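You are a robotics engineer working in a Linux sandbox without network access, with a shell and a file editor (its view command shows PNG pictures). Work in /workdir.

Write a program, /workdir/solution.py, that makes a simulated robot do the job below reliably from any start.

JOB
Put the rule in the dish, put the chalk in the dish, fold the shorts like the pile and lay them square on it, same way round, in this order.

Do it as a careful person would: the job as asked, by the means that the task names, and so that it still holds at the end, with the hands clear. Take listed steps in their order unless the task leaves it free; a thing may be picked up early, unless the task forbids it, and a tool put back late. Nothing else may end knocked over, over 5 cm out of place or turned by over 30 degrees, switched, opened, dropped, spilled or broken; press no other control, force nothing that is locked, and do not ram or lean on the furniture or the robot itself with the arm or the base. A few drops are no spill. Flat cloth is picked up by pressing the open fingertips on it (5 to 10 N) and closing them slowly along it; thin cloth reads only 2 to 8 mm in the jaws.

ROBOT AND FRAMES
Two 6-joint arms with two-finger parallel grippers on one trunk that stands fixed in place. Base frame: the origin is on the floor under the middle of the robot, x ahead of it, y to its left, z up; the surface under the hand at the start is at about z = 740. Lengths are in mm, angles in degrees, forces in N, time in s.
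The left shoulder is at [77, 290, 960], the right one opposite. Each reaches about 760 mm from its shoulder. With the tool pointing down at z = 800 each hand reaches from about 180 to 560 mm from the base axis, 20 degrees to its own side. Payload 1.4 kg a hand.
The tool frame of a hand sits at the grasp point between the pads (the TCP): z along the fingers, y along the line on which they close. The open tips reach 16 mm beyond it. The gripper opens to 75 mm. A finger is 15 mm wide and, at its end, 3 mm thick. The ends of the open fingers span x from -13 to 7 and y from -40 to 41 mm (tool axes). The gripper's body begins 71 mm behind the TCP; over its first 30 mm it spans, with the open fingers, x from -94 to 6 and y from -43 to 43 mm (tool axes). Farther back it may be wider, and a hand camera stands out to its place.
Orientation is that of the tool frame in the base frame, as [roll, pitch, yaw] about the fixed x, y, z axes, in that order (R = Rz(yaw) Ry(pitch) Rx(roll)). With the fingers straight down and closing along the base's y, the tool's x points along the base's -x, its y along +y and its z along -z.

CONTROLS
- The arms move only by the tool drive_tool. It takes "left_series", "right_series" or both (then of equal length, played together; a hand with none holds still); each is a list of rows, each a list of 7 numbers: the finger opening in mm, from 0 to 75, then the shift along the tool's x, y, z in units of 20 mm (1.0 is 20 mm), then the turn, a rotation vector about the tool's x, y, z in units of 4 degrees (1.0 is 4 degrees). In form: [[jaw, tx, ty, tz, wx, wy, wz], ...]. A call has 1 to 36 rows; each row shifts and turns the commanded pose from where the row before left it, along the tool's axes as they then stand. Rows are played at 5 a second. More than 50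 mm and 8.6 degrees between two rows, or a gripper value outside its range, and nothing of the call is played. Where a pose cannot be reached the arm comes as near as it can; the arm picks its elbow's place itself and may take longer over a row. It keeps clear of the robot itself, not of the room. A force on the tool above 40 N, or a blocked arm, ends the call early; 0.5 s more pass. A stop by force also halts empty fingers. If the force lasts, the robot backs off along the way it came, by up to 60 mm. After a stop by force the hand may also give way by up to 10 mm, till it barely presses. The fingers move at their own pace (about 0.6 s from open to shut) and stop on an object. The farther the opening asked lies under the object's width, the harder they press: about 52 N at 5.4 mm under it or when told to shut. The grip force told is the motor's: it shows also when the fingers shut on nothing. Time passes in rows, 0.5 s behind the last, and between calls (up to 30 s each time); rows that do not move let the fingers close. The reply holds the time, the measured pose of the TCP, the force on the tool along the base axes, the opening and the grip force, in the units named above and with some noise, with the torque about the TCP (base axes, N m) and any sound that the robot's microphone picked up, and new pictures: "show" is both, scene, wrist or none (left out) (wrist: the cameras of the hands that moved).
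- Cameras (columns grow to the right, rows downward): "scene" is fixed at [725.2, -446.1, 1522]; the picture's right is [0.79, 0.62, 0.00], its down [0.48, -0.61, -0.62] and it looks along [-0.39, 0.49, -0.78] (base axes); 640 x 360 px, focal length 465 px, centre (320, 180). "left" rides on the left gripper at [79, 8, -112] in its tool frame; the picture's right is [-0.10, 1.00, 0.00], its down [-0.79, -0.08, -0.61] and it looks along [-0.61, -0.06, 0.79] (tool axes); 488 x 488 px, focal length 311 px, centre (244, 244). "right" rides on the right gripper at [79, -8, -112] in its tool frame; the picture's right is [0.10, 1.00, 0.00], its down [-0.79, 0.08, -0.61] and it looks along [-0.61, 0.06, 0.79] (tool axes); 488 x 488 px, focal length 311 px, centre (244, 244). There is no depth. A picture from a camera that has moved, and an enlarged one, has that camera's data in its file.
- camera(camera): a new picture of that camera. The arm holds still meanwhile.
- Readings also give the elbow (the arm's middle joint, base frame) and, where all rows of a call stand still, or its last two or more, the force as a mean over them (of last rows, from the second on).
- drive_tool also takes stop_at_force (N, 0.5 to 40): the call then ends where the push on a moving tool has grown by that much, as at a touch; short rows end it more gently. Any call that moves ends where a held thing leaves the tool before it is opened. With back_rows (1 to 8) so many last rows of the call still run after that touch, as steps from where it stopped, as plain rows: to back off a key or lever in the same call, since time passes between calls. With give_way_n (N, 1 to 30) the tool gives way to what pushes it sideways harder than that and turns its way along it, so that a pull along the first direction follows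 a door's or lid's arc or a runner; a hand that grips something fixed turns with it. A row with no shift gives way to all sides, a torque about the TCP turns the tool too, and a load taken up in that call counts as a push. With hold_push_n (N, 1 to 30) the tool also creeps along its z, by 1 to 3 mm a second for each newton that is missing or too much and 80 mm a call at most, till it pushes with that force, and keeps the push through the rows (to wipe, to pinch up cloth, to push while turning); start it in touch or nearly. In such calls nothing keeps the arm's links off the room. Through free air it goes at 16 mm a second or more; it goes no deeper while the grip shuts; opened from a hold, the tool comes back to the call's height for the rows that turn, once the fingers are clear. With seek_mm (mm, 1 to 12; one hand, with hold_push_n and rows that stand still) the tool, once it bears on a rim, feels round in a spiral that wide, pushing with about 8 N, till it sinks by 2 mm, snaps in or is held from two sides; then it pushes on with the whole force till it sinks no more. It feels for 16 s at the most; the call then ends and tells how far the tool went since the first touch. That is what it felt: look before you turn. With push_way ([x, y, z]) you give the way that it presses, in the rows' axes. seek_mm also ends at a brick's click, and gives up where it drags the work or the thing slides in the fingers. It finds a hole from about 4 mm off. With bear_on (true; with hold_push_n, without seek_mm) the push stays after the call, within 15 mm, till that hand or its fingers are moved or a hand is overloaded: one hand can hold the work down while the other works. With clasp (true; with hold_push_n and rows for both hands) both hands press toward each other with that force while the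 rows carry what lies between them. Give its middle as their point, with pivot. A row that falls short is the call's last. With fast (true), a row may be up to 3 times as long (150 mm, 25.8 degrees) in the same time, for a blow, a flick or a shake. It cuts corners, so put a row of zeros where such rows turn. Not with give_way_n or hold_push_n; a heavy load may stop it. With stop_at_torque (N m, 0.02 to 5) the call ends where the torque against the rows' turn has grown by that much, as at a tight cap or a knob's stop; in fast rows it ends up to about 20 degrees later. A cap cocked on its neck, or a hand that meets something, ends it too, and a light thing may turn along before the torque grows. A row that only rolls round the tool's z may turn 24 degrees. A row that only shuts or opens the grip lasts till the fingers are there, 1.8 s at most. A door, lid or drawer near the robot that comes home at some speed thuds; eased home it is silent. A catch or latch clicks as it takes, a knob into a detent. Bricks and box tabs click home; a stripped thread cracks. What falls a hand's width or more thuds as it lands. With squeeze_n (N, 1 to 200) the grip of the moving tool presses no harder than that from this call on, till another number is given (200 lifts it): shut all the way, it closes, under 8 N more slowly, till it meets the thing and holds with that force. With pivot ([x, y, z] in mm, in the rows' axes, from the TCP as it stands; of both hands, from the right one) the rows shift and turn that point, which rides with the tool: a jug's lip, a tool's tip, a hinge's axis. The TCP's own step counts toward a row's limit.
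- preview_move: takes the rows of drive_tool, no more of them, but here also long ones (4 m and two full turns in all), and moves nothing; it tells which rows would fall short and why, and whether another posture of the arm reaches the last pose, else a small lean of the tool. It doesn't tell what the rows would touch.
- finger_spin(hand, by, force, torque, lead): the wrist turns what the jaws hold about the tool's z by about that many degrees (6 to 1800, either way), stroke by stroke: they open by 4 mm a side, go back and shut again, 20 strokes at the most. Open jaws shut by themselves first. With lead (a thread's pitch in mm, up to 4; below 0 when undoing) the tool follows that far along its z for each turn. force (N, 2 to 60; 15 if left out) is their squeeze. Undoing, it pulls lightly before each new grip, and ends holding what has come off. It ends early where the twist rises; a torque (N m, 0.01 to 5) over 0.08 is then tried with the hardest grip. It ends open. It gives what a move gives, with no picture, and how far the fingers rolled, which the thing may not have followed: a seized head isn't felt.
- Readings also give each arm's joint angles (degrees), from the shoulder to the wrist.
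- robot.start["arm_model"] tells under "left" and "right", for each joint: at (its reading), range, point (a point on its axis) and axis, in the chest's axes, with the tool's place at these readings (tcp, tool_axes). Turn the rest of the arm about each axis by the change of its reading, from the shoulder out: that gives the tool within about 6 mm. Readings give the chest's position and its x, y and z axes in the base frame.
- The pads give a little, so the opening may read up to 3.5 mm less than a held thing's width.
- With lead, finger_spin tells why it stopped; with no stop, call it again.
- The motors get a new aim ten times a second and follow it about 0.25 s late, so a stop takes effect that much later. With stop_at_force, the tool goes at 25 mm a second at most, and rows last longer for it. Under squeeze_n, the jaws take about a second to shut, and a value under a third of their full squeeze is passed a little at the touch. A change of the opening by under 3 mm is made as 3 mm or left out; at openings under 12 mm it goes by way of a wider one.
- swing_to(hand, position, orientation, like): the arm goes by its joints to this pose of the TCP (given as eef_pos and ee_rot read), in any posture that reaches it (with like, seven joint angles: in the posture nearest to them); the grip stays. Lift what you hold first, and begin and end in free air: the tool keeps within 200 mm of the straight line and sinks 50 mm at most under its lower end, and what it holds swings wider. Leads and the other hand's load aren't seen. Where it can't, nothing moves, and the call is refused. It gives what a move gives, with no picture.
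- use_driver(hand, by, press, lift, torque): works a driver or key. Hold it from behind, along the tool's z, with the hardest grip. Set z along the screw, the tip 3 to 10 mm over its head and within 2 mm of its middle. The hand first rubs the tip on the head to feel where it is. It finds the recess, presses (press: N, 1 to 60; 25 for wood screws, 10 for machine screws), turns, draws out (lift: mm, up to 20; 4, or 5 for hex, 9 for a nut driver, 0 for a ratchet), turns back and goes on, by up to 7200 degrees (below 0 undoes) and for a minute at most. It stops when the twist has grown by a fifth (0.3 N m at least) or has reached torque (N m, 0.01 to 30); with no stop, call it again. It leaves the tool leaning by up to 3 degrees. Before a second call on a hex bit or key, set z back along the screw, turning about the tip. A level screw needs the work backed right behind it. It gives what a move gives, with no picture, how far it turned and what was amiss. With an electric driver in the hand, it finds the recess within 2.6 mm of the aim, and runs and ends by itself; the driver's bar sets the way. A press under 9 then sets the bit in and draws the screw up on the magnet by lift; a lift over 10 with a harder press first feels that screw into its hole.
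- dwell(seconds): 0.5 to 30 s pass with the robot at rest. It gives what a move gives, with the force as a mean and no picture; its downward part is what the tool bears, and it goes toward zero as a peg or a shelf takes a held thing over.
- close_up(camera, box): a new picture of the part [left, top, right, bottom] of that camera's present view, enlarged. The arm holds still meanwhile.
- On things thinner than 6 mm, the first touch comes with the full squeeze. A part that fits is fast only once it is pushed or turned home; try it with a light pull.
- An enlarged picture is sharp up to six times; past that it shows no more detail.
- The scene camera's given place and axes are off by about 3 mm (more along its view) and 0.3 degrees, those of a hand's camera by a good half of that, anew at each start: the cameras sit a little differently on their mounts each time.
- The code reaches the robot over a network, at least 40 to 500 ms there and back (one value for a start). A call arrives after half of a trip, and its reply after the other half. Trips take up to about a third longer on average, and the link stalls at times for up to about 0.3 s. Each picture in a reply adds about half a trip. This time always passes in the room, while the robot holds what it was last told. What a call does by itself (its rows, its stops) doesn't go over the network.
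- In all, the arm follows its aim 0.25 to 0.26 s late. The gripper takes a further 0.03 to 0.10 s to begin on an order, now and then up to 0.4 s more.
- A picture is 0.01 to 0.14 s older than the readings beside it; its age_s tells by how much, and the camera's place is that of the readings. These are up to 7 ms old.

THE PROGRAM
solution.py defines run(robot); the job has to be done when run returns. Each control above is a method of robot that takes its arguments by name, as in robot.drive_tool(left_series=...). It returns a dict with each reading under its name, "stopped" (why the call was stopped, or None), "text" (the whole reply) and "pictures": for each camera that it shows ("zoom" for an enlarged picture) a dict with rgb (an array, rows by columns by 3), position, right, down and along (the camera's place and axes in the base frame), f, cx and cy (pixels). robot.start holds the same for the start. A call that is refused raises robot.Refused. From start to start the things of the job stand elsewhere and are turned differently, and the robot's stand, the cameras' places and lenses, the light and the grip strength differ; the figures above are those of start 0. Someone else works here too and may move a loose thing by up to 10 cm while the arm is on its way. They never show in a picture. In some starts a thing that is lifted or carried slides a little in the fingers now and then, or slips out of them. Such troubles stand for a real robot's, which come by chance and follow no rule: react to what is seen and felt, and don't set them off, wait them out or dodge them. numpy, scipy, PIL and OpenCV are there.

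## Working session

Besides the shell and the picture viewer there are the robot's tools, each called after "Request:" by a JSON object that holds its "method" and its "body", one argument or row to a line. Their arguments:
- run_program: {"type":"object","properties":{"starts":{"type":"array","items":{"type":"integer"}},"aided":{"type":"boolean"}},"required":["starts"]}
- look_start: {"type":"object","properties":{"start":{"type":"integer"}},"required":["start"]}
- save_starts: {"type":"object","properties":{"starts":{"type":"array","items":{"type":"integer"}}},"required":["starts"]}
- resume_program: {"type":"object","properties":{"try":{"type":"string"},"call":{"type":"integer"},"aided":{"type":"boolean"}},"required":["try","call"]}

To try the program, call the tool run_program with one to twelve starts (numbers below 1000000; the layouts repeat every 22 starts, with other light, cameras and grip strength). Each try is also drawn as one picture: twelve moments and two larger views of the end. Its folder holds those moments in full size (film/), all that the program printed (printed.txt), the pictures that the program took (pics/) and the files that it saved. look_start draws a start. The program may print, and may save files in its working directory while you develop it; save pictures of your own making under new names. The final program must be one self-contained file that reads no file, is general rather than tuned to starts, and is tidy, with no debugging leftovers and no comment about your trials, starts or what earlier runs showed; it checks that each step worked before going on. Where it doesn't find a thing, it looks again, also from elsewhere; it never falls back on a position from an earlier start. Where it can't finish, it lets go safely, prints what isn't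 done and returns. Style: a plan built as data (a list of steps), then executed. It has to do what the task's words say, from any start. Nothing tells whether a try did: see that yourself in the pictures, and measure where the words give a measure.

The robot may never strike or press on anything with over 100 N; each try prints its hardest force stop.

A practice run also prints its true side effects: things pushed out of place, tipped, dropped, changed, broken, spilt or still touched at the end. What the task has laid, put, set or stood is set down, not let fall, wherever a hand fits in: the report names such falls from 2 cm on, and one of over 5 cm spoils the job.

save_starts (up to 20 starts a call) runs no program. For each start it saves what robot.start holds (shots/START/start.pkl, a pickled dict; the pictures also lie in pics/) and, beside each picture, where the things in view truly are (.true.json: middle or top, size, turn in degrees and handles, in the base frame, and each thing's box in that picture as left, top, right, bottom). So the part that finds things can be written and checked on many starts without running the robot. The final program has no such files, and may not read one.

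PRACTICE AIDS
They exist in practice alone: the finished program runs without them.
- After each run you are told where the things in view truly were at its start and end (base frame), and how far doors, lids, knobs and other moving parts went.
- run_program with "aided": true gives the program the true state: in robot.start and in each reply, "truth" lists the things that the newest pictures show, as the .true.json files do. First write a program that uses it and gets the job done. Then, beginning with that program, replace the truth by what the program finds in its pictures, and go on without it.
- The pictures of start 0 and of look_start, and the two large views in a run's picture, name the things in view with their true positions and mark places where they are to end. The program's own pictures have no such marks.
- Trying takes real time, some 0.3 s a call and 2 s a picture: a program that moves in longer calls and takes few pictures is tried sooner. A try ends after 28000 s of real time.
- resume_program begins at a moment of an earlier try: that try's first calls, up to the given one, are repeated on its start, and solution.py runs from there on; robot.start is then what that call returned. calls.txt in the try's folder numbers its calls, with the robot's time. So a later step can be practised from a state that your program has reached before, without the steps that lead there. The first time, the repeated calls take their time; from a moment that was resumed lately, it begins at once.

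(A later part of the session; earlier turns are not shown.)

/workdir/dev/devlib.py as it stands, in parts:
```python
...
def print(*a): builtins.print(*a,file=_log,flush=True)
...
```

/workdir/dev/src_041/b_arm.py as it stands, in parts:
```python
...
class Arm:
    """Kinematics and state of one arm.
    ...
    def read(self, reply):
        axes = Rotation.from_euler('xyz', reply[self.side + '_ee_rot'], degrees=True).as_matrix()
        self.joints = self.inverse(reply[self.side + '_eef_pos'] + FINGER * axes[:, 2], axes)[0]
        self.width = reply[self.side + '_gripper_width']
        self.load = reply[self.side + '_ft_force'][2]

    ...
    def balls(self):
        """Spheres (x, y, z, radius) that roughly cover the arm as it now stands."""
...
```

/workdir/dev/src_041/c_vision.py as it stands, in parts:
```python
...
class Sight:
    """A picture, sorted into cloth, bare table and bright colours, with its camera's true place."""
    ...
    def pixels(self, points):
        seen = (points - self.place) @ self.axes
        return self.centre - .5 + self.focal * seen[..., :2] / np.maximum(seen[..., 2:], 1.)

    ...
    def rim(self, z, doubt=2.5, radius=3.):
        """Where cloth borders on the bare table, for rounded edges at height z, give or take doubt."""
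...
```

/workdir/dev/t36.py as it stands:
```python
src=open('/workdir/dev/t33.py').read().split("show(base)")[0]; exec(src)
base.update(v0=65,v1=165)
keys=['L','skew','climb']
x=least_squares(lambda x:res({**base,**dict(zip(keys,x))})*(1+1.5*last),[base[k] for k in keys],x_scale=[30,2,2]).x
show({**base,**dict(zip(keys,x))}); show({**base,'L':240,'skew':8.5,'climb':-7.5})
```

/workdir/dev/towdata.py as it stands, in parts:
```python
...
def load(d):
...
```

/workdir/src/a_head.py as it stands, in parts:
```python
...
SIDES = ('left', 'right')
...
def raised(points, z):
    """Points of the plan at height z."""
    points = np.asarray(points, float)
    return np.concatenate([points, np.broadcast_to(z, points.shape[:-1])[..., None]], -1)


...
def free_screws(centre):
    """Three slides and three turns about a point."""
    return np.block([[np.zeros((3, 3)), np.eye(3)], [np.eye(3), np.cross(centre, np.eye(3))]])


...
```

Request:
{"method": "run_program", "body": {
  "starts": [18,40,62,7,11,9,4,12,19,14,16,17],
  "aided": true
}}

```text
start 18: the program ran to its end; ended at 508 s after 285 calls; force stops 0; side effects: none; picture: runs/042_start18/film.png
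truly, at the start (base frame, mm): rule middle [530.0, 338.0, 751.0], turned 17.0 degrees; crew dish top [345.0, 335.0, 744.0], turned -91.0 degrees; chalk middle [656.0, 228.0, 751.0], turned -162.0 degrees; work shorts middle [518.0, -110.0, 743.0], its own corners (two of the hem, then the upper outer ends) [[309.0, 227.0, 746.0], [253.0, -405.0, 746.0], [741.0, -328.0, 747.0], [775.0, 63.0, 751.0]], the middle of its top edge [759.0, -131.0, 742.0], 100% lying open; dish middle [345.0, 335.0, 754.0], turned -91.0 degrees
truly, at the end (base frame, mm): rule middle [343.0, 315.0, 755.0], turned 0.0 degrees; crew dish top [345.0, 335.0, 744.0], turned -91.0 degrees; chalk middle [349.0, 361.0, 755.0], turned 179.0 degrees; work shorts middle [474.0, -574.0, 782.0], its own corners (two of the hem, then the upper outer ends) [[509.0, -724.0, 773.0], [531.0, -750.0, 773.0], [622.0, -658.0, 774.0], [609.0, -660.0, 790.0]], the middle of its top edge [651.0, -474.0, 790.0], 31% lying open; dish middle [345.0, 335.0, 754.0], turned -91.0 degrees; folded shorts middle [489.0, -597.0, 764.0], turned -97.0 degrees; folded shorts middle [472.0, -589.0, 748.0], turned -100.0 degrees

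start 40: the program ran to its end; ended at 547 s after 285 calls; force stops 0; side effects: none; picture: runs/042_start40/film.png
truly, at the start (base frame, mm): rule middle [530.0, 338.0, 751.0], turned 17.0 degrees; crew dish top [345.0, 335.0, 744.0], turned -91.0 degrees; chalk middle [656.0, 228.0, 751.0], turned -162.0 degrees; work shorts middle [518.0, -110.0, 743.0], its own corners (two of the hem, then the upper outer ends) [[309.0, 227.0, 746.0], [253.0, -405.0, 746.0], [741.0, -329.0, 747.0], [775.0, 63.0, 751.0]], the middle of its top edge [759.0, -131.0, 742.0], 100% lying open; dish middle [345.0, 335.0, 754.0], turned -91.0 degrees
truly, at the end (base frame, mm): rule middle [343.0, 314.0, 755.0], turned 0.0 degrees; crew dish top [346.0, 335.0, 744.0], turned -91.0 degrees; chalk middle [344.0, 359.0, 755.0], turned 179.0 degrees; work shorts middle [480.0, -575.0, 782.0], its own corners (two of the hem, then the upper outer ends) [[521.0, -727.0, 773.0], [560.0, -732.0, 773.0], [621.0, -660.0, 775.0], [614.0, -664.0, 791.0]], the middle of its top edge [654.0, -475.0, 788.0], 31% lying open; dish middle [346.0, 335.0, 754.0], turned -91.0 degrees; folded shorts middle [489.0, -598.0, 764.0], turned -97.0 degrees

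start 62: the program ran to its end; ended at 522 s after 305 calls; force stops 0; side effects: none; picture: runs/042_start62/film.png
truly, at the start (base frame, mm): rule middle [530.0, 338.0, 751.0], turned 17.0 degrees; crew dish top [345.0, 335.0, 744.0], turned -91.0 degrees; chalk middle [656.0, 228.0, 751.0], turned -162.0 degrees; work shorts middle [518.0, -110.0, 743.0], its own corners (two of the hem, then the upper outer ends) [[309.0, 227.0, 746.0], [253.0, -405.0, 746.0], [741.0, -329.0, 747.0], [775.0, 63.0, 751.0]], the middle of its top edge [759.0, -131.0, 742.0], 100% lying open; dish middle [345.0, 335.0, 754.0], turned -91.0 degrees
truly, at the end (base frame, mm): rule middle [343.0, 318.0, 755.0], turned 0.0 degrees; crew dish top [346.0, 335.0, 744.0], turned -91.0 degrees; chalk middle [346.0, 357.0, 755.0], turned 180.0 degrees; work shorts middle [477.0, -575.0, 782.0], its own corners (two of the hem, then the upper outer ends) [[524.0, -719.0, 773.0], [536.0, -746.0, 770.0], [628.0, -652.0, 773.0], [614.0, -656.0, 790.0]], the middle of its top edge [648.0, -468.0, 793.0], 31% lying open; dish middle [346.0, 335.0, 754.0], turned -91.0 degrees; folded shorts middle [489.0, -598.0, 764.0], turned -97.0 degrees; folded shorts middle [472.0, -589.0, 748.0], turned -100.0 degrees

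start 7: the program ran to its end; ended at 483 s after 282 calls; force stops 0; side effects: none; picture: runs/042_start7/film.png
truly, at the start (base frame, mm): rule middle [422.0, 62.0, 751.0], turned -83.0 degrees; crew dish top [242.0, 111.0, 744.0], turned -93.0 degrees; chalk middle [566.0, 84.0, 751.0], turned 22.0 degrees; work shorts middle [418.0, -310.0, 743.0], its own corners (two of the hem, then the upper outer ends) [[209.0, 27.0, 746.0], [153.0, -605.0, 746.0], [641.0, -529.0, 747.0], [675.0, -137.0, 751.0]], the middle of its top edge [659.0, -331.0, 742.0], 100% lying open; dish middle [242.0, 111.0, 754.0], turned -93.0 degrees
truly, at the end (base frame, mm): rule middle [251.0, 95.0, 755.0], turned -4.0 degrees; crew dish top [242.0, 111.0, 744.0], turned -93.0 degrees; chalk middle [274.0, 141.0, 755.0], turned -3.0 degrees; work shorts middle [442.0, -809.0, 781.0], its own corners (two of the hem, then the upper outer ends) [[504.0, -966.0, 775.0], [524.0, -963.0, 777.0], [602.0, -857.0, 773.0], [591.0, -880.0, 789.0]], the middle of its top edge [598.0, -686.0, 794.0], 32% lying open; folded shorts middle [457.0, -823.0, 764.0], turned -87.0 degrees; folded shorts middle [438.0, -825.0, 748.0], turned -90.0 degrees; dish middle [242.0, 111.0, 754.0], turned -93.0 degrees

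start 11: the program ran to its end; ended at 471 s after 272 calls; force stops 0; side effects: none; picture: runs/042_start11/film.png
truly, at the start (base frame, mm): rule middle [431.0, 55.0, 751.0], turned -59.0 degrees; crew dish top [268.0, 128.0, 744.0], turned -81.0 degrees; chalk middle [546.0, 155.0, 751.0], turned 177.0 degrees; work shorts middle [418.0, -310.0, 743.0], its own corners (two of the hem, then the upper outer ends) [[209.0, 27.0, 746.0], [153.0, -605.0, 746.0], [641.0, -529.0, 747.0], [675.0, -137.0, 751.0]], the middle of its top edge [659.0, -331.0, 742.0], 100% lying open; dish middle [268.0, 128.0, 754.0], turned -81.0 degrees
truly, at the end (base frame, mm): rule middle [276.0, 106.0, 755.0], turned 8.0 degrees; crew dish top [268.0, 128.0, 744.0], turned -81.0 degrees; chalk middle [272.0, 156.0, 755.0], turned -172.0 degrees; work shorts middle [359.0, -803.0, 782.0], its own corners (two of the hem, then the upper outer ends) [[445.0, -935.0, 773.0], [459.0, -959.0, 773.0], [521.0, -835.0, 775.0], [515.0, -850.0, 795.0]], the middle of its top edge [494.0, -657.0, 791.0], 30% lying open; folded shorts middle [382.0, -818.0, 764.0], turned -83.0 degrees; folded shorts middle [364.0, -818.0, 748.0], turned -86.0 degrees; dish middle [268.0, 128.0, 754.0], turned -81.0 degrees

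start 9: the program ran to its end; ended at 384 s after 246 calls; force stops 0; side effects: none; picture: runs/042_start9/film.png
truly, at the start (base frame, mm): rule middle [462.0, 168.0, 751.0], turned -143.0 degrees; crew dish top [298.0, 225.0, 744.0], turned -97.0 degrees; chalk middle [536.0, 282.0, 751.0], turned 98.0 degrees; work shorts middle [468.0, -210.0, 743.0], its own corners (two of the hem, then the upper outer ends) [[259.0, 127.0, 746.0], [203.0, -505.0, 746.0], [691.0, -429.0, 747.0], [725.0, -37.0, 751.0]], the middle of its top edge [709.0, -231.0, 742.0], 100% lying open; dish middle [298.0, 225.0, 754.0], turned -97.0 degrees
truly, at the end (base frame, mm): rule middle [294.0, 203.0, 755.0], turned 174.0 degrees; crew dish top [298.0, 225.0, 744.0], turned -97.0 degrees; chalk middle [300.0, 247.0, 755.0], turned 172.0 degrees; work shorts middle [479.0, -728.0, 782.0], its own corners (two of the hem, then the upper outer ends) [[565.0, -874.0, 773.0], [584.0, -862.0, 777.0], [644.0, -755.0, 773.0], [639.0, -783.0, 783.0]], the middle of its top edge [619.0, -590.0, 796.0], 32% lying open; dish middle [298.0, 225.0, 754.0], turned -97.0 degrees; folded shorts middle [497.0, -740.0, 764.0], turned -84.0 degrees; folded shorts middle [479.0, -740.0, 748.0], turned -86.0 degrees

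start 4: the program ran to its end; ended at 469 s after 263 calls; force stops 0; side effects: none; picture: runs/042_start4/film.png
truly, at the start (base frame, mm): rule middle [508.0, 259.0, 751.0], turned -159.0 degrees; crew dish top [315.0, 178.0, 744.0], turned -119.0 degrees; chalk middle [603.0, 122.0, 751.0], turned -26.0 degrees; work shorts middle [468.0, -260.0, 743.0], its own corners (two of the hem, then the upper outer ends) [[259.0, 77.0, 746.0], [203.0, -555.0, 746.0], [691.0, -479.0, 747.0], [725.0, -87.0, 751.0]], the middle of its top edge [709.0, -281.0, 742.0], 100% lying open; dish middle [315.0, 178.0, 754.0], turned -119.0 degrees
truly, at the end (base frame, mm): rule middle [305.0, 156.0, 755.0], turned 152.0 degrees; crew dish top [315.0, 178.0, 744.0], turned -119.0 degrees; chalk middle [326.0, 198.0, 755.0], turned -30.0 degrees; work shorts middle [413.0, -767.0, 782.0], its own corners (two of the hem, then the upper outer ends) [[450.0, -921.0, 773.0], [464.0, -941.0, 774.0], [567.0, -834.0, 774.0], [558.0, -844.0, 797.0]], the middle of its top edge [581.0, -652.0, 793.0], 30% lying open; dish middle [315.0, 178.0, 754.0], turned -119.0 degrees; folded shorts middle [429.0, -788.0, 764.0], turned -95.0 degrees; folded shorts middle [410.0, -782.0, 748.0], turned -98.0 degrees

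start 12: the program ran to its end; ended at 439 s after 306 calls; force stops 0; side effects: none; picture: runs/042_start12/film.png
truly, at the start (base frame, mm): rule middle [494.0, 162.0, 751.0], turned -37.0 degrees; crew dish top [257.0, 96.0, 744.0], turned -90.0 degrees; chalk middle [501.0, 13.0, 751.0], turned 19.0 degrees; work shorts middle [418.0, -310.0, 743.0], its own corners (two of the hem, then the upper outer ends) [[209.0, 27.0, 746.0], [153.0, -605.0, 746.0], [641.0, -529.0, 747.0], [675.0, -137.0, 751.0]], the middle of its top edge [659.0, -331.0, 742.0], 100% lying open; dish middle [257.0, 96.0, 754.0], turned -90.0 degrees
truly, at the end (base frame, mm): rule middle [270.0, 65.0, 755.0], turned 1.0 degrees; crew dish top [256.0, 86.0, 744.0], turned -89.0 degrees; chalk middle [273.0, 116.0, 755.0], turned 0.0 degrees; work shorts middle [411.0, -782.0, 781.0], its own corners (two of the hem, then the upper outer ends) [[426.0, -947.0, 773.0], [446.0, -966.0, 782.0], [550.0, -861.0, 774.0], [538.0, -883.0, 792.0]], the middle of its top edge [588.0, -693.0, 788.0], 31% lying open; folded shorts middle [425.0, -818.0, 764.0], turned -108.0 degrees; dish middle [256.0, 86.0, 754.0], turned -89.0 degrees

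start 19: the program ran to its end; ended at 438 s after 275 calls; force stops 0; side effects: none; picture: runs/042_start19/film.png
truly, at the start (base frame, mm): rule middle [486.0, 112.0, 751.0], turned -120.0 degrees; chalk middle [622.0, 16.0, 751.0], turned 125.0 degrees; work shorts middle [418.0, -310.0, 743.0], its own corners (two of the hem, then the upper outer ends) [[209.0, 27.0, 746.0], [153.0, -605.0, 746.0], [641.0, -528.0, 747.0], [675.0, -137.0, 751.0]], the middle of its top edge [659.0, -331.0, 742.0], 100% lying open; dish middle [245.0, 120.0, 754.0], turned -95.0 degrees
truly, at the end (base frame, mm): rule middle [256.0, 102.0, 755.0], turned 175.0 degrees; crew dish top [245.0, 120.0, 744.0], turned -95.0 degrees; chalk middle [263.0, 146.0, 755.0], turned 174.0 degrees; work shorts middle [369.0, -783.0, 782.0], its own corners (two of the hem, then the upper outer ends) [[434.0, -940.0, 774.0], [451.0, -943.0, 779.0], [525.0, -831.0, 774.0], [519.0, -850.0, 792.0]], the middle of its top edge [521.0, -656.0, 790.0], 31% lying open; folded shorts middle [392.0, -803.0, 764.0], turned -88.0 degrees; folded shorts middle [373.0, -806.0, 748.0], turned -91.0 degrees; dish middle [245.0, 120.0, 754.0], turned -95.0 degrees

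start 14: the program ran to its end; ended at 452 s after 264 calls; force stops 0; side effects: none; picture: runs/042_start14/film.png
truly, at the start (base frame, mm): rule middle [547.0, 47.0, 751.0], turned -101.0 degrees; crew dish top [254.0, 108.0, 744.0], turned -85.0 degrees; chalk middle [479.0, 39.0, 751.0], turned -127.0 degrees; work shorts middle [418.0, -310.0, 743.0], its own corners (two of the hem, then the upper outer ends) [[209.0, 27.0, 746.0], [153.0, -605.0, 746.0], [641.0, -529.0, 747.0], [675.0, -137.0, 751.0]], the middle of its top edge [659.0, -331.0, 742.0], 100% lying open; dish middle [254.0, 108.0, 754.0], turned -85.0 degrees
truly, at the end (base frame, mm): rule middle [267.0, 86.0, 755.0], turned -174.0 degrees; crew dish top [254.0, 108.0, 744.0], turned -85.0 degrees; chalk middle [262.0, 133.0, 755.0], turned -174.0 degrees; work shorts middle [428.0, -795.0, 782.0], its own corners (two of the hem, then the upper outer ends) [[478.0, -942.0, 773.0], [490.0, -973.0, 773.0], [578.0, -873.0, 776.0], [571.0, -866.0, 798.0]], the middle of its top edge [598.0, -680.0, 785.0], 31% lying open; dish middle [254.0, 108.0, 754.0], turned -85.0 degrees

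start 16: the program ran to its end; ended at 464 s after 259 calls; force stops 0; side effects: none; picture: runs/042_start16/film.png
truly, at the start (base frame, mm): rule middle [488.0, 181.0, 751.0], turned 59.0 degrees; crew dish top [339.0, 175.0, 744.0], turned -100.0 degrees; chalk middle [604.0, 141.0, 751.0], turned 16.0 degrees; work shorts middle [468.0, -260.0, 743.0], its own corners (two of the hem, then the upper outer ends) [[259.0, 77.0, 746.0], [203.0, -555.0, 746.0], [691.0, -479.0, 747.0], [725.0, -87.0, 751.0]], the middle of its top edge [709.0, -281.0, 742.0], 100% lying open; dish middle [339.0, 175.0, 754.0], turned -100.0 degrees
truly, at the end (base frame, mm): rule middle [334.0, 152.0, 755.0], turned -9.0 degrees; crew dish top [339.0, 174.0, 744.0], turned -100.0 degrees; chalk middle [343.0, 204.0, 755.0], turned -9.0 degrees; work shorts middle [449.0, -749.0, 782.0], its own corners (two of the hem, then the upper outer ends) [[505.0, -915.0, 774.0], [509.0, -930.0, 789.0], [591.0, -813.0, 774.0], [577.0, -831.0, 795.0]], the middle of its top edge [609.0, -640.0, 794.0], 30% lying open; folded shorts middle [456.0, -772.0, 764.0], turned -96.0 degrees; folded shorts middle [438.0, -764.0, 748.0], turned -99.0 degrees; dish middle [339.0, 174.0, 754.0], turned -100.0 degrees

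start 17: the program ran to its end; ended at 410 s after 248 calls; force stops 0; side effects: none; picture: runs/042_start17/film.png
truly, at the start (base frame, mm): rule middle [414.0, 109.0, 751.0], turned -93.0 degrees; crew dish top [276.0, 115.0, 744.0], turned -97.0 degrees; chalk middle [483.0, 79.0, 751.0], turned -121.0 degrees; work shorts middle [418.0, -310.0, 743.0], its own corners (two of the hem, then the upper outer ends) [[209.0, 27.0, 746.0], [153.0, -605.0, 746.0], [641.0, -528.0, 747.0], [675.0, -137.0, 751.0]], the middle of its top edge [659.0, -331.0, 742.0], 100% lying open; dish middle [276.0, 115.0, 754.0], turned -97.0 degrees
truly, at the end (base frame, mm): rule middle [274.0, 93.0, 755.0], turned -8.0 degrees; crew dish top [276.0, 115.0, 744.0], turned -97.0 degrees; chalk middle [279.0, 140.0, 755.0], turned 174.0 degrees; work shorts middle [333.0, -784.0, 781.0], its own corners (two of the hem, then the upper outer ends) [[384.0, -946.0, 775.0], [403.0, -947.0, 779.0], [487.0, -844.0, 774.0], [477.0, -866.0, 789.0]], the middle of its top edge [497.0, -672.0, 793.0], 32% lying open; folded shorts middle [354.0, -804.0, 764.0], turned -93.0 degrees; folded shorts middle [333.0, -800.0, 748.0], turned -96.0 degrees; dish middle [276.0, 115.0, 754.0], turned -97.0 degrees
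```

```bash
cd /workdir; cat > dev/score.py <<'EOF'
import sys,glob,re,numpy as np
R=[]
for d in sorted(sum([glob.glob('/workdir/runs/%s_start*'%a) for a in sys.argv[1:]],[]),key=lambda d:(d.split('/')[-1][:3],int(d.split('start')[-1]))):
    txt=open(d+'/my.txt').read(); m=re.search(r'LAID corners (\[\[.*?\]\]) own (\[\[.*?\]\]) z (\[.*?\]) top (\S+) \| seen (.*) pile est (.*)',txt); n=d.split('/')[-1].replace('_start',':')
    err=re.findall(r'Failed: .*|\w+Error.*',txt)
    if not m: print(n,'NOT LAID',err); continue
    C,O,Z=(np.array(eval(m[i])) for i in (1,2,3)); P=np.r_[C,O]; lo,hi=P.min(0),P.max(0)
    e=np.array([hi[0],-278-lo[0],hi[1],-317-lo[1]]); size=e[::2]+e[1::2]; sp=C[np.argmax(C@[-1,1])]
    ang=(np.degrees(np.arctan2(*(O[4]-sp)[::-1]))+np.degrees(np.arctan2(*(O[4]-O[2])[::-1]))-90)/2
    s1=re.search(r'S1 result hem \[ *(\S+) +(\S+) *\] waist \[ *(\S+) +(\S+) *\]',txt); s2=re.search(r'S2 result .* own (\[\[.*?\]\])',txt)
    margin=min(15-e.max(),25+e.min(),25-abs(size).max())
    print('%-7s out waist %3d crease %3d spine %3d hem %3d | size %3d %3d ang %4.1f margin %3d | under %3d top %d neck %s | S1 %s S2hem %s | %s'%(n,*e,*size,ang,margin,np.hypot(*(O[0]-O[1])),float(m[4]),O[4],s1 and [round(float(x)) for x in s1.groups()],s2 and eval(s2[1])[1],m[6].replace('  ',' ')),*err)
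    R.append([*e,*size,ang,margin])
print('mean',np.mean(R,0).round(1),'sd',np.std(R,0).round(1))
EOF
python3 dev/score.py 041 042; python3 dev/t35.py 042 | cut -c1-150; grep -h "need\|  ! " runs/042_*/my.txt | cut -c1-200
```

```text
041:1   out waist   4 crease   5 spine   8 hem  -7 | size   9   1 ang  4.2 margin   7 | under  17 top 800 neck [-12   8] | S1 [21, 1, -8, 9] S2hem [-101, -315] | [ 0.8 -0. ] 0.2 277
041:3   out waist   6 crease  13 spine  -4 hem  -1 | size  19  -5 ang -3.2 margin   2 | under  27 top 807 neck [  6 -22] | S1 [9, 13, -8, 2] S2hem [-79, -302] | [-1.1 -5.3] -0.8 275
041:4   out waist   8 crease  12 spine   5 hem -17 | size  20 -12 ang  4.5 margin   3 | under  33 top 805 neck [-10  -3] | S1 [7, 6, -15, -2] S2hem [-110, -287] | [3.5 1.4] -0.0 278
041:6   out waist   1 crease   7 spine  16 hem -18 | size   8  -2 ang  5.4 margin  -1 | under  27 top 803 neck [-18  16] | S1 [16, 14, -8, 15] S2hem [-98, -310] | [8. 1.5] -0.1 276
041:7   out waist   8 crease   2 spine  22 hem -50 | size  10 -28 ang  5.0 margin -25 | under  27 top 803 neck [-9 15] | S1 [8, 5, -7, 5] S2hem [-87, -287] | [5.6 2.8] 0.2 276
041:8   out waist   2 crease   7 spine   5 hem   5 | size   9  10 ang  3.6 margin   8 | under  47 top 806 neck [-10   1] | S1 [6, 30, -12, 28] S2hem [-97, -312] | [-0.7 -2.1] -0.1 277
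041:9   out waist   6 crease   7 spine   1 hem -20 | size  13 -19 ang  2.9 margin   5 | under  32 top 806 neck [-4 -3] | S1 [24, -12, -10, -3] S2hem [-88, -289] | [-2.8 -4.4] -0.1 277
041:10  out waist   5 crease  12 spine  -8 hem   3 | size  17  -5 ang  1.3 margin   3 | under  21 top 806 neck [ -1 -17] | S1 [13, 5, -9, 1] S2hem [-101, -303] | [ 1.1 -2.2] -0.5 275
041:11  out waist   8 crease   9 spine  -1 hem -28 | size  17 -29 ang  4.4 margin  -4 | under  19 top 803 neck [ -7 -11] | S1 [17, -3, -13, -15] S2hem [-93, -278] | [-0.4 1.2] 0.1 278
041:13  out waist   6 crease  -1 spine  -2 hem   7 | size   5   5 ang  3.7 margin   8 | under  38 top 805 neck [-8 -4] | S1 [21, 14, -14, 21] S2hem [-106, -315] | [-4.2 -2.9] 0.3 276
041:18  out waist   5 crease  -3 spine   8 hem -36 | size   2 -28 ang  2.9 margin -11 | under 176 top 806 neck [-5  8] | S1 [11, 10, -15, 6] S2hem [-66, -299] | [ 0.7 -0.7] -0.1 275
041:46  out waist   5 crease  -3 spine  -2 hem  -9 | size   2 -11 ang  1.1 margin  10 | under  26 top 806 neck [ 0 -2] | S1 [17, 11, -8, 8] S2hem [-91, -308] | [-0.2 0.2] -0.3 275
042:4   out waist   2 crease   8 spine  -7 hem  -9 | size  10 -16 ang  0.6 margin   7 | under  24 top 804 neck [  1 -10] | S1 [12, 2, -4, 5] S2hem [-85, -292] | [4.4 0.6] -0.1 277
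042:7   out waist  10 crease   8 spine -10 hem -13 | size  18 -23 ang -2.9 margin   2 | under  21 top 800 neck [  9 -29] | S1 [25, -5, -8, -14] S2hem [-83, -281] | [5.2 3.3] 0.1 277
042:9   out waist   6 crease  -1 spine -12 hem  -7 | size   5 -19 ang  1.3 margin   6 | under  22 top 809 neck [ -2 -22] | S1 [26, -7, -7, -11] S2hem [-76, -269] | [-1.9 -5.4] -0.6 277
042:11  out waist  -3 crease   7 spine  -7 hem  -9 | size   4 -16 ang  1.7 margin   8 | under  28 top 806 neck [ -8 -12] | S1 [17, 10, -9, -5] S2hem [-81, -297] | [-1.5 0.8] 0.1 278
042:12  out waist  -7 crease  -2 spine  20 hem -24 | size  -9  -4 ang  4.4 margin  -5 | under  27 top 804 neck [-23  11] | S1 [17, -4, -1, -8] S2hem [-86, -303] | [-3.1 -0.2] 0.7 271
042:14  out waist  -2 crease   5 spine  -1 hem -14 | size   3 -15 ang -0.5 margin  10 | under  33 top 807 neck [-2 -2] | S1 [12, 17, -5, 16] S2hem [-75, -308] | [7.4 3.9] -0.2 279
042:16  out waist   0 crease   0 spine  -4 hem  -7 | size   0 -11 ang -0.6 margin  14 | under  14 top 812 neck [ -1 -11] | S1 [21, 2, -5, 4] S2hem [-64, -310] | [-1. -4.8] -0.0 273
042:17  out waist  -3 crease  11 spine  -5 hem -18 | size   8 -23 ang -1.7 margin   2 | under  19 top 799 neck [ -3 -19] | S1 [20, -16, -8, -15] S2hem [-75, -285] | [-5. -4.3] -0.7 273
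042:18  out waist   8 crease   8 spine   1 hem -12 | size  16 -11 ang -3.0 margin   7 | under  33 top 808 neck [  7 -17] | S1 [18, 12, -16, 9] S2hem [-79, -298] | [2.4 1.4] -0.1 275
042:19  out waist  -5 crease  15 spine  -8 hem -17 | size  10 -25 ang -1.0 margin   0 | under  17 top 800 neck [ -5 -16] | S1 [21, -7, -4, -7] S2hem [-77, -291] | [ 7.4 -0.7] -0.6 275
042:40  out waist  10 crease   3 spine -14 hem -34 | size  13 -48 ang -1.7 margin -23 | under  40 top 804 neck [ 10 -16] | S1 [27, -6, -14, 2] S2hem [-54, -274] | [-1. -2.1] -0.5 275
042:62  out waist   6 crease   2 spine  -6 hem -17 | size   8 -23 ang  0.0 margin   2 | under  30 top 810 neck [  3 -10] | S1 [10, 8, -14, 8] S2hem [-81, -294] | [-0.1 -0.3] -0.2 277
mean [  3.6   5.5  -0.2 -14.7   9.  -14.9   1.4   1.5] sd [ 4.7  5.2  9.3 13.   6.8 12.5  2.7  9.3]
042 11 L [[17, -39], [17, -45], [26, -57]] R [[18, -253], [18, -255], [22, -254]] hem moved [400.  11.] [364.  11.] frame err [ 5. -3.] [10.  1.]
042 12 L [[21, -54], [24, -61], [32, -73]] R [[21, -255], [21, -255], [24, -253]] hem moved [395.   6.] [355.  14.] frame err [2. 2.] [ 4. 10.]
042 14 L [[15, -40], [15, -47], [23, -59]] R [[15, -254], [14, -254], [21, -254]] hem moved [406.   7.] [361.  -4.] frame err [-8. -3.] [-3. -3.]
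042 16 L [[21, -40], [22, -46], [31, -57]] R [[22, -254], [22, -254], [24, -253]] hem moved [415.   4.] [379.   1.] frame err [ 2. -0.] [5. 2.]
042 17 L [[20, -38], [26, -47], [38, -57]] R [[21, -254], [20, -253], [28, -251]] hem moved [406.   4.] [361.   9.] frame err [ 2. 17.] [9. 6.]
042 18 L [[120, -60], [56, 93], [68, 87]] R [[90, -116], [91, -116], [101, -111]] hem moved [398.   9.] [343.   9.] frame err [ 0. -3.] [ 4. -6.]
042 19 L [[20, -54], [20, -58], [26, -70]] R [[21, -254], [20, -255], [26, -253]] hem moved [405.  10.] [360.   8.] frame err [-6.  5.] [0. 2.]
042 4 L [[16, -55], [18, -61], [25, -72]] R [[16, -256], [14, -256], [18, -254]] hem moved [394.  18.] [360.  11.] frame err [-1.  1.] [ 2. -1.]
042 40 L [[121, -62], [46, 86], [61, 78]] R [[79, -128], [80, -129], [84, -125]] hem moved [422.  27.] [337.  26.] frame err [1. 4.] [ 4. -5.]
042 62 L [[120, -60], [48, 81], [53, 73]] R [[85, -115], [85, -115], [89, -112]] hem moved [398.  18.] [354.  15.] frame err [ 4. -1.] [6. 0.]
042 7 L [[17, -39], [17, -46], [30, -59]] R [[18, -254], [17, -255], [24, -253]] hem moved [396.  12.] [340.   4.] frame err [-3.  9.] [2. 2.]
042 9 L [[14, -39], [14, -46], [25, -56]] R [[16, -254], [17, -255], [24, -253]] hem moved [406.  24.] [340.  16.] frame err [2. 8.] [9. 0.]
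[ 12.5 403.5  -8.   -3.9  -8.7   0.6 -26.8] [ 7.4  8.  16.  16.1  4.4  9.6 61.6]
[[1.0, 0.21, -0.47, -0.43, -0.43, -0.11, 0.41], [0.21, 1.0, -0.18, -0.11, -0.15, -0.21, 0.23]]
   need stroke F(252.9 -49.0 -5.0) [ -1.9 -22.5]
  ! call 123 None ["left hand out of reach, approached as far as the arm can: row 2 (row 2: the arm would meet the robot's body; short by 0.0 mm and 0.0 degrees)"]
  ! call 124 None ["left hand out of reach, approached as far as the arm can: row 2 (row 2: the arm would meet the robot's body; short by 2.0 mm and 0.0 degrees)"]
   need stroke F(261.4 -43.0 -4.7) [ -1.4 -16.9]
   need stroke F(443.6 -28.6 -5.2) [-67.3   6.1]
  ! call 152 None ["left hand out of reach, approached as far as the arm can: row 1 (row 1: the arm would meet the robot's body; short by 18.0 mm and 0.0 degrees)"]
   need stroke F(563.5 -108.8 -6.1) [ 16.3 153.3]
   need stroke F(307.0 3.9 -4.8) [ -1.4 -16.6]
   need stroke F(440.3 -30.3 -5.3) [-74.5   6.9]
   need stroke F(556.7 -101.4 -5.9) [ 14.8 142.1]
   need stroke F(440.7 -29.4 -5.2) [-72.1   6.5]
   need stroke F(549.6 -105.9 -8.1) [ 21.7 153.4]
   need stroke F(256.2 -43.1 -4.6) [ -1.1 -13.8]
```

```bash
cd /workdir; grep -E "tow|track 2[4-9]" runs/042_start12/my.txt | cut -c1-200 | tail -22; python3 dev/t31.py 042; python3 dev/towdata.py 040 041 042; python3 dev/t36.py;  python3 dev/t33.py | tail -12
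```

```text
   tow 242 grip [-247.7 -241.8] to go 687 angle 28.2 end -2.0
   track 246 F(641.1 -122.5 72.5) -> F(630.5 -128.8 73.8) sd [0.8 1.6 0.6] z 751.7 truth [[-279, -147], [-268, -167], [-116, -133], [-132, -148], [4, -7]]
   tow 246 grip [-246.6 -241. ] to go 614 angle 33.9 end -2.0
   track 250 F(625.6 -175.8 78.2) -> F(621.0 -179.5 79.9) sd [0.9 1.7 0.7] z 749.4 truth [[-290, -141], [-278, -162], [-124, -130], [-141, -145], [-2, -7]]
   tow 250 grip [-247.4 -240. ] to go 550 angle 37.0 end -2.0
   track 254 F(625.7 -232.6 81.1) -> F(616.2 -250.6 82.8) sd [1.6 2.6 0.7] z 750.1 truth [[-285, -140], [-274, -161], [-117, -130], [-133, -144], [4, -4]]
   tow 254 grip [-247.4 -240. ] to go 489 angle 38.0 end -2.0
   track 258 F(623.7 -309.2 82.1) -> F(622.5 -325.2 80.9) sd [2.2 3.2 0.9] z 750.3 truth [[-294, -142], [-281, -165], [-122, -132], [-139, -148], [-2, -8]]
   tow 258 grip [-247.4 -240. ] to go 425 angle 35.6 end -2.0
   track 262 F(630.4 -365.8 79.7) -> F(638.2 -388.7 76.6) sd [2.4 3.8 1.1] z 750.7 truth [[-295, -137], [-279, -164], [-119, -131], [-135, -146], [1, -5]]
   tow 262 grip [-247.4 -240. ] to go 370 angle 29.4 end -2.0
   track 266 F(645.0 -420.1 73.5) -> F(649.2 -437.0 71.5) sd [4.1 5.  1.4] z 751.6 truth [[-301, -133], [-286, -164], [-124, -134], [-139, -149], [-2, -10]]
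   tow 266 grip [-247.4 -240. ] to go 314 angle 21.9 end -2.0
   track 270 F(656.2 -485.9 66.0) -> F(682.9 -503.6 63.8) sd [4.5 6.7 2.2] z 750.1 truth [[-300, -100], [-289, -133], [-128, -115], [-140, -129], [-3, 6]]
   tow 270 grip [-247.4 -240. ] to go 252 angle 4.2 end -2.0
   track 274 F(691.8 -560.5 48.3) -> F(673.1 -538.2 48.0) sd [3.7 6.1 2.3] z 748.3 truth [[-277, -159], [-262, -190], [-126, -155], [-143, -171], [-6, -31]]
   tow 274 grip [-247.4 -240. ] to go 203 angle 1.7 end -2.0
   track 278 F(663.3 -601.9 45.8) -> F(700.8 -640.2 45.0) sd [5.7 9.5 3.8] z 749.1 truth [[-279, -78], [-268, -115], [-134, -85], [-150, -102], [-3, 28]]
   tow 278 grip [-247.4 -240. ] to go 180 angle -20.4 end -2.7
   tow 279 grip [-247.4 -240. ] to go 122 angle -27.7 end -2.2
   tow 280 grip [-247.4 -240. ] to go 69 angle -19.3 end -2.0
   track 295 F(603.1 -709.5 -17.3) -> F(579.3 -689.4 -13.1) sd [2.7 2.6 0.6] z 785.5 truth [[-91, -286], [-67, -300], [10, -174], [4, -198], [9, -2]]
042_start11 336: v-7 25.5(+0.6) | 274: v-61 21.1(+1.0) | 219: v-97 12.3(+0.9) | 162: v-129 4.2(-0.6) || end tip [-260. -244.] grip [-254. -240.] angle -0.8 len -7
042_start12 314: v-41 44.1(+1.8) | 252: v-94 35.2(-1.0) | 203: v-136 21.9(+5.2) | 180: v-184 15.3(-4.6) || end tip [-255. -242.] grip [-247. -240.] angle 3.3 len -1
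042_start14 375: v20 45.9(-1.4) | 313: v-37 41.2(-1.1) | 253: v-87 31.8(-1.0) | 188: v-135 18.8(-0.3) || end tip [-256. -241.] grip [-257. -246.] angle -0.5 len -7
042_start16 340: v-11 41.0(+0.5) | 273: v-71 35.9(-0.2) | 216: v-119 25.6(+0.0) | 157: v-164 15.9(-1.6) || end tip [-253. -247.] grip [-244. -242.] angle -1.9 len 2
042_start17 347: v1 32.0(+1.3) | 282: v-62 29.7(+0.8) | 220: v-114 22.2(-0.0) | 162: v-154 12.3(+0.1) || end tip [-265. -249.] grip [-250. -249.] angle -3.6 len -4
042_start18 310: v-37 40.5(-1.1) | 254: v-89 33.7(-0.3) | 193: v-138 23.0(-0.7) | 137: v-174 13.1(+0.0) || end tip [-258. -242.] grip [-252. -244.] angle -3.6 len -3
042_start19 318: v-26 32.2(+0.0) | 257: v-79 25.9(-0.4) | 194: v-122 15.4(-0.4) | 136: v-159 7.9(-1.9) || end tip [-259. -239.] grip [-256. -242.] angle -2.2 len -14
042_start4 336: v-10 40.7(-0.6) | 269: v-70 34.2(-0.3) | 209: v-118 23.6(-0.1) | 148: v-160 14.6(-1.0) || end tip [-252. -243.] grip [-251. -240.] angle -1.0 len -4
042_start40 309: v-42 41.7(-0.4) | 251: v-98 34.4(-0.4) | 188: v-146 22.6(-0.7) | 130: v-181 9.9(-1.1) || end tip [-257. -244.] grip [-247. -244.] angle -4.1 len 3
042_start62 313: v-42 41.8(-0.1) | 256: v-97 35.1(-0.3) | 195: v-147 24.3(-0.3) | 136: v-187 15.8(-1.2) || end tip [-260. -250.] grip [-252. -249.] angle -2.2 len 1
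042_start7 342: v-6 33.6(+1.1) | 275: v-66 28.0(+1.0) | 218: v-107 16.0(+1.2) | 161: v-146 5.4(+0.8) || end tip [-255. -248.] grip [-254. -251.] angle -4.9 len -14
042_start9 320: v-32 31.6(+1.8) | 264: v-83 25.1(+1.1) | 211: v-124 15.3(+0.9) | 161: v-152 6.1(-0.4) || end tip [-259. -257.] grip [-250. -252.] angle -2.7 len -6
34
{'L': 236.9, 'L2': 0.0, 'skew': 8.8, 'skew2': 0.0, 'climb': -8.2, 'v0': 65.0, 'v1': 165.0, 'o0': 60.0, 'o1': 160.0}
   last 0.03+-1.54 -0.14+-0.83 | -0.24+-1.44 | 0.23+-1.77 | -0.09+-1.24 | 0.38+-0.98
{'L': 240.0, 'L2': 0.0, 'skew': 8.5, 'skew2': 0.0, 'climb': -7.5, 'v0': 65.0, 'v1': 165.0, 'o0': 60.0, 'o1': 160.0}
   last 0.29+-1.52 -0.17+-0.83 | -0.19+-1.46 | 0.42+-1.77 | 0.32+-1.23 | 0.70+-0.96
042_start11 diag -0.8 waist 2.4 spine 2.7 last pull 30 25 neck [ -8. -12.] tip [-260. -244.   52.] grip [-254. -240.] est [-1.5  0.8  0.1]
042_start12 diag 3.3 waist 2.0 spine 0.0 last pull 20 27 neck [-23.  11.] tip [-255. -242.   59.] grip [-247. -240.] est [-3.1 -0.2  0.7]
042_start14 diag -0.5 waist -0.4 spine 0.4 last pull -3 -10 neck [-2. -2.] tip [-256. -241.   56.] grip [-257. -246.] est [ 7.4  3.9 -0.2]
042_start16 diag -1.9 waist 1.9 spine 0.2 last pull -17 -3 neck [ -1. -11.] tip [-253. -247.   57.] grip [-244. -242.] est [-1.  -4.8 -0. ]
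042_start17 diag -3.6 waist 3.3 spine 0.6 last pull -12 -9 neck [ -3. -19.] tip [-265. -249.   56.] grip [-250. -249.] est [-5.  -4.3 -0.7]
042_start18 diag -3.6 waist 1.7 spine -0.0 last pull -16 -15 neck [  7. -17.] tip [-258. -242.   57.] grip [-252. -244.] est [ 2.4  1.4 -0.1]
042_start19 diag -2.2 waist 1.5 spine 0.8 last pull -1 -0 neck [ -5. -16.] tip [-259. -239.   56.] grip [-256. -242.] est [ 7.4 -0.7 -0.6]
042_start4 diag -1.0 waist 1.6 spine 1.9 last pull -7 -10 neck [  1. -10.] tip [-252. -243.   61.] grip [-251. -240.] est [ 4.4  0.6 -0.1]
042_start40 diag -4.1 waist 1.0 spine 3.6 last pull -8 -2 neck [ 10. -16.] tip [-257. -244.   57.] grip [-247. -244.] est [-1.  -2.1 -0.5]
042_start62 diag -2.2 waist 3.0 spine 1.4 last pull -12 -11 neck [  3. -10.] tip [-260. -250.   57.] grip [-252. -249.] est [-0.1 -0.3 -0.2]
042_start7 diag -4.9 waist 3.3 spine 0.9 last pull 8 10 neck [  9. -29.] tip [-255. -248.   58.] grip [-254. -251.] est [5.2 3.3 0.1]
042_start9 diag -2.7 waist 5.3 spine 2.3 last pull 32 12 neck [ -2. -22.] tip [-259. -257.   54.] grip [-250. -252.] est [-1.9 -5.4 -0.6]
```

```bash
cd /workdir; cat > dev/t37.py <<'EOF'
exec(open('/workdir/dev/off.py').read())
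d=sys.argv[1]; L=pickle.load(open(d+'/log.pkl','rb')); T=[]
class H:
    error=np.zeros(6)
    def camera_chain(s,p): return free_screws(p),np.zeros(6)
def sight(i):
    (c,p),=L[i][2]['pictures'].items(); arms={s:Arm(L[0][2],s) for s in SIDES}
    r=[x[2] for x in L[:i+1] if 'left_eef_pos' in x[2]][-1]
    for a in arms.values(): a.read(r)
    s=Sight(p,H(),np.vstack([a.balls() for a in arms.values()])); s.place,s.axes=p['true_place'],p['true_axes']; s.rgb=p['rgb']; return s
if __name__=='__main__':
  for i in map(int,sys.argv[2:]):
    for k in (i-1,i):
        s=sight(k); im=s.rgb.copy(); rim=s.rim(749,4.)
        for q in s.pixels(raised(rim.points,749)): cv2.circle(im,q.astype(int).tolist(),1,(255,0,0),-1)
        T.append(np.pad(im,((0,488-im.shape[0]),(0,0),(0,0))))
  cv2.imwrite('/workdir/view/s.png',np.vstack([np.hstack(T[k:k+2]) for k in range(0,len(T),2)])[...,::-1])
EOF
python3 dev/t37.py runs/042_start12 270 274 278
```

```text
(no output)
```

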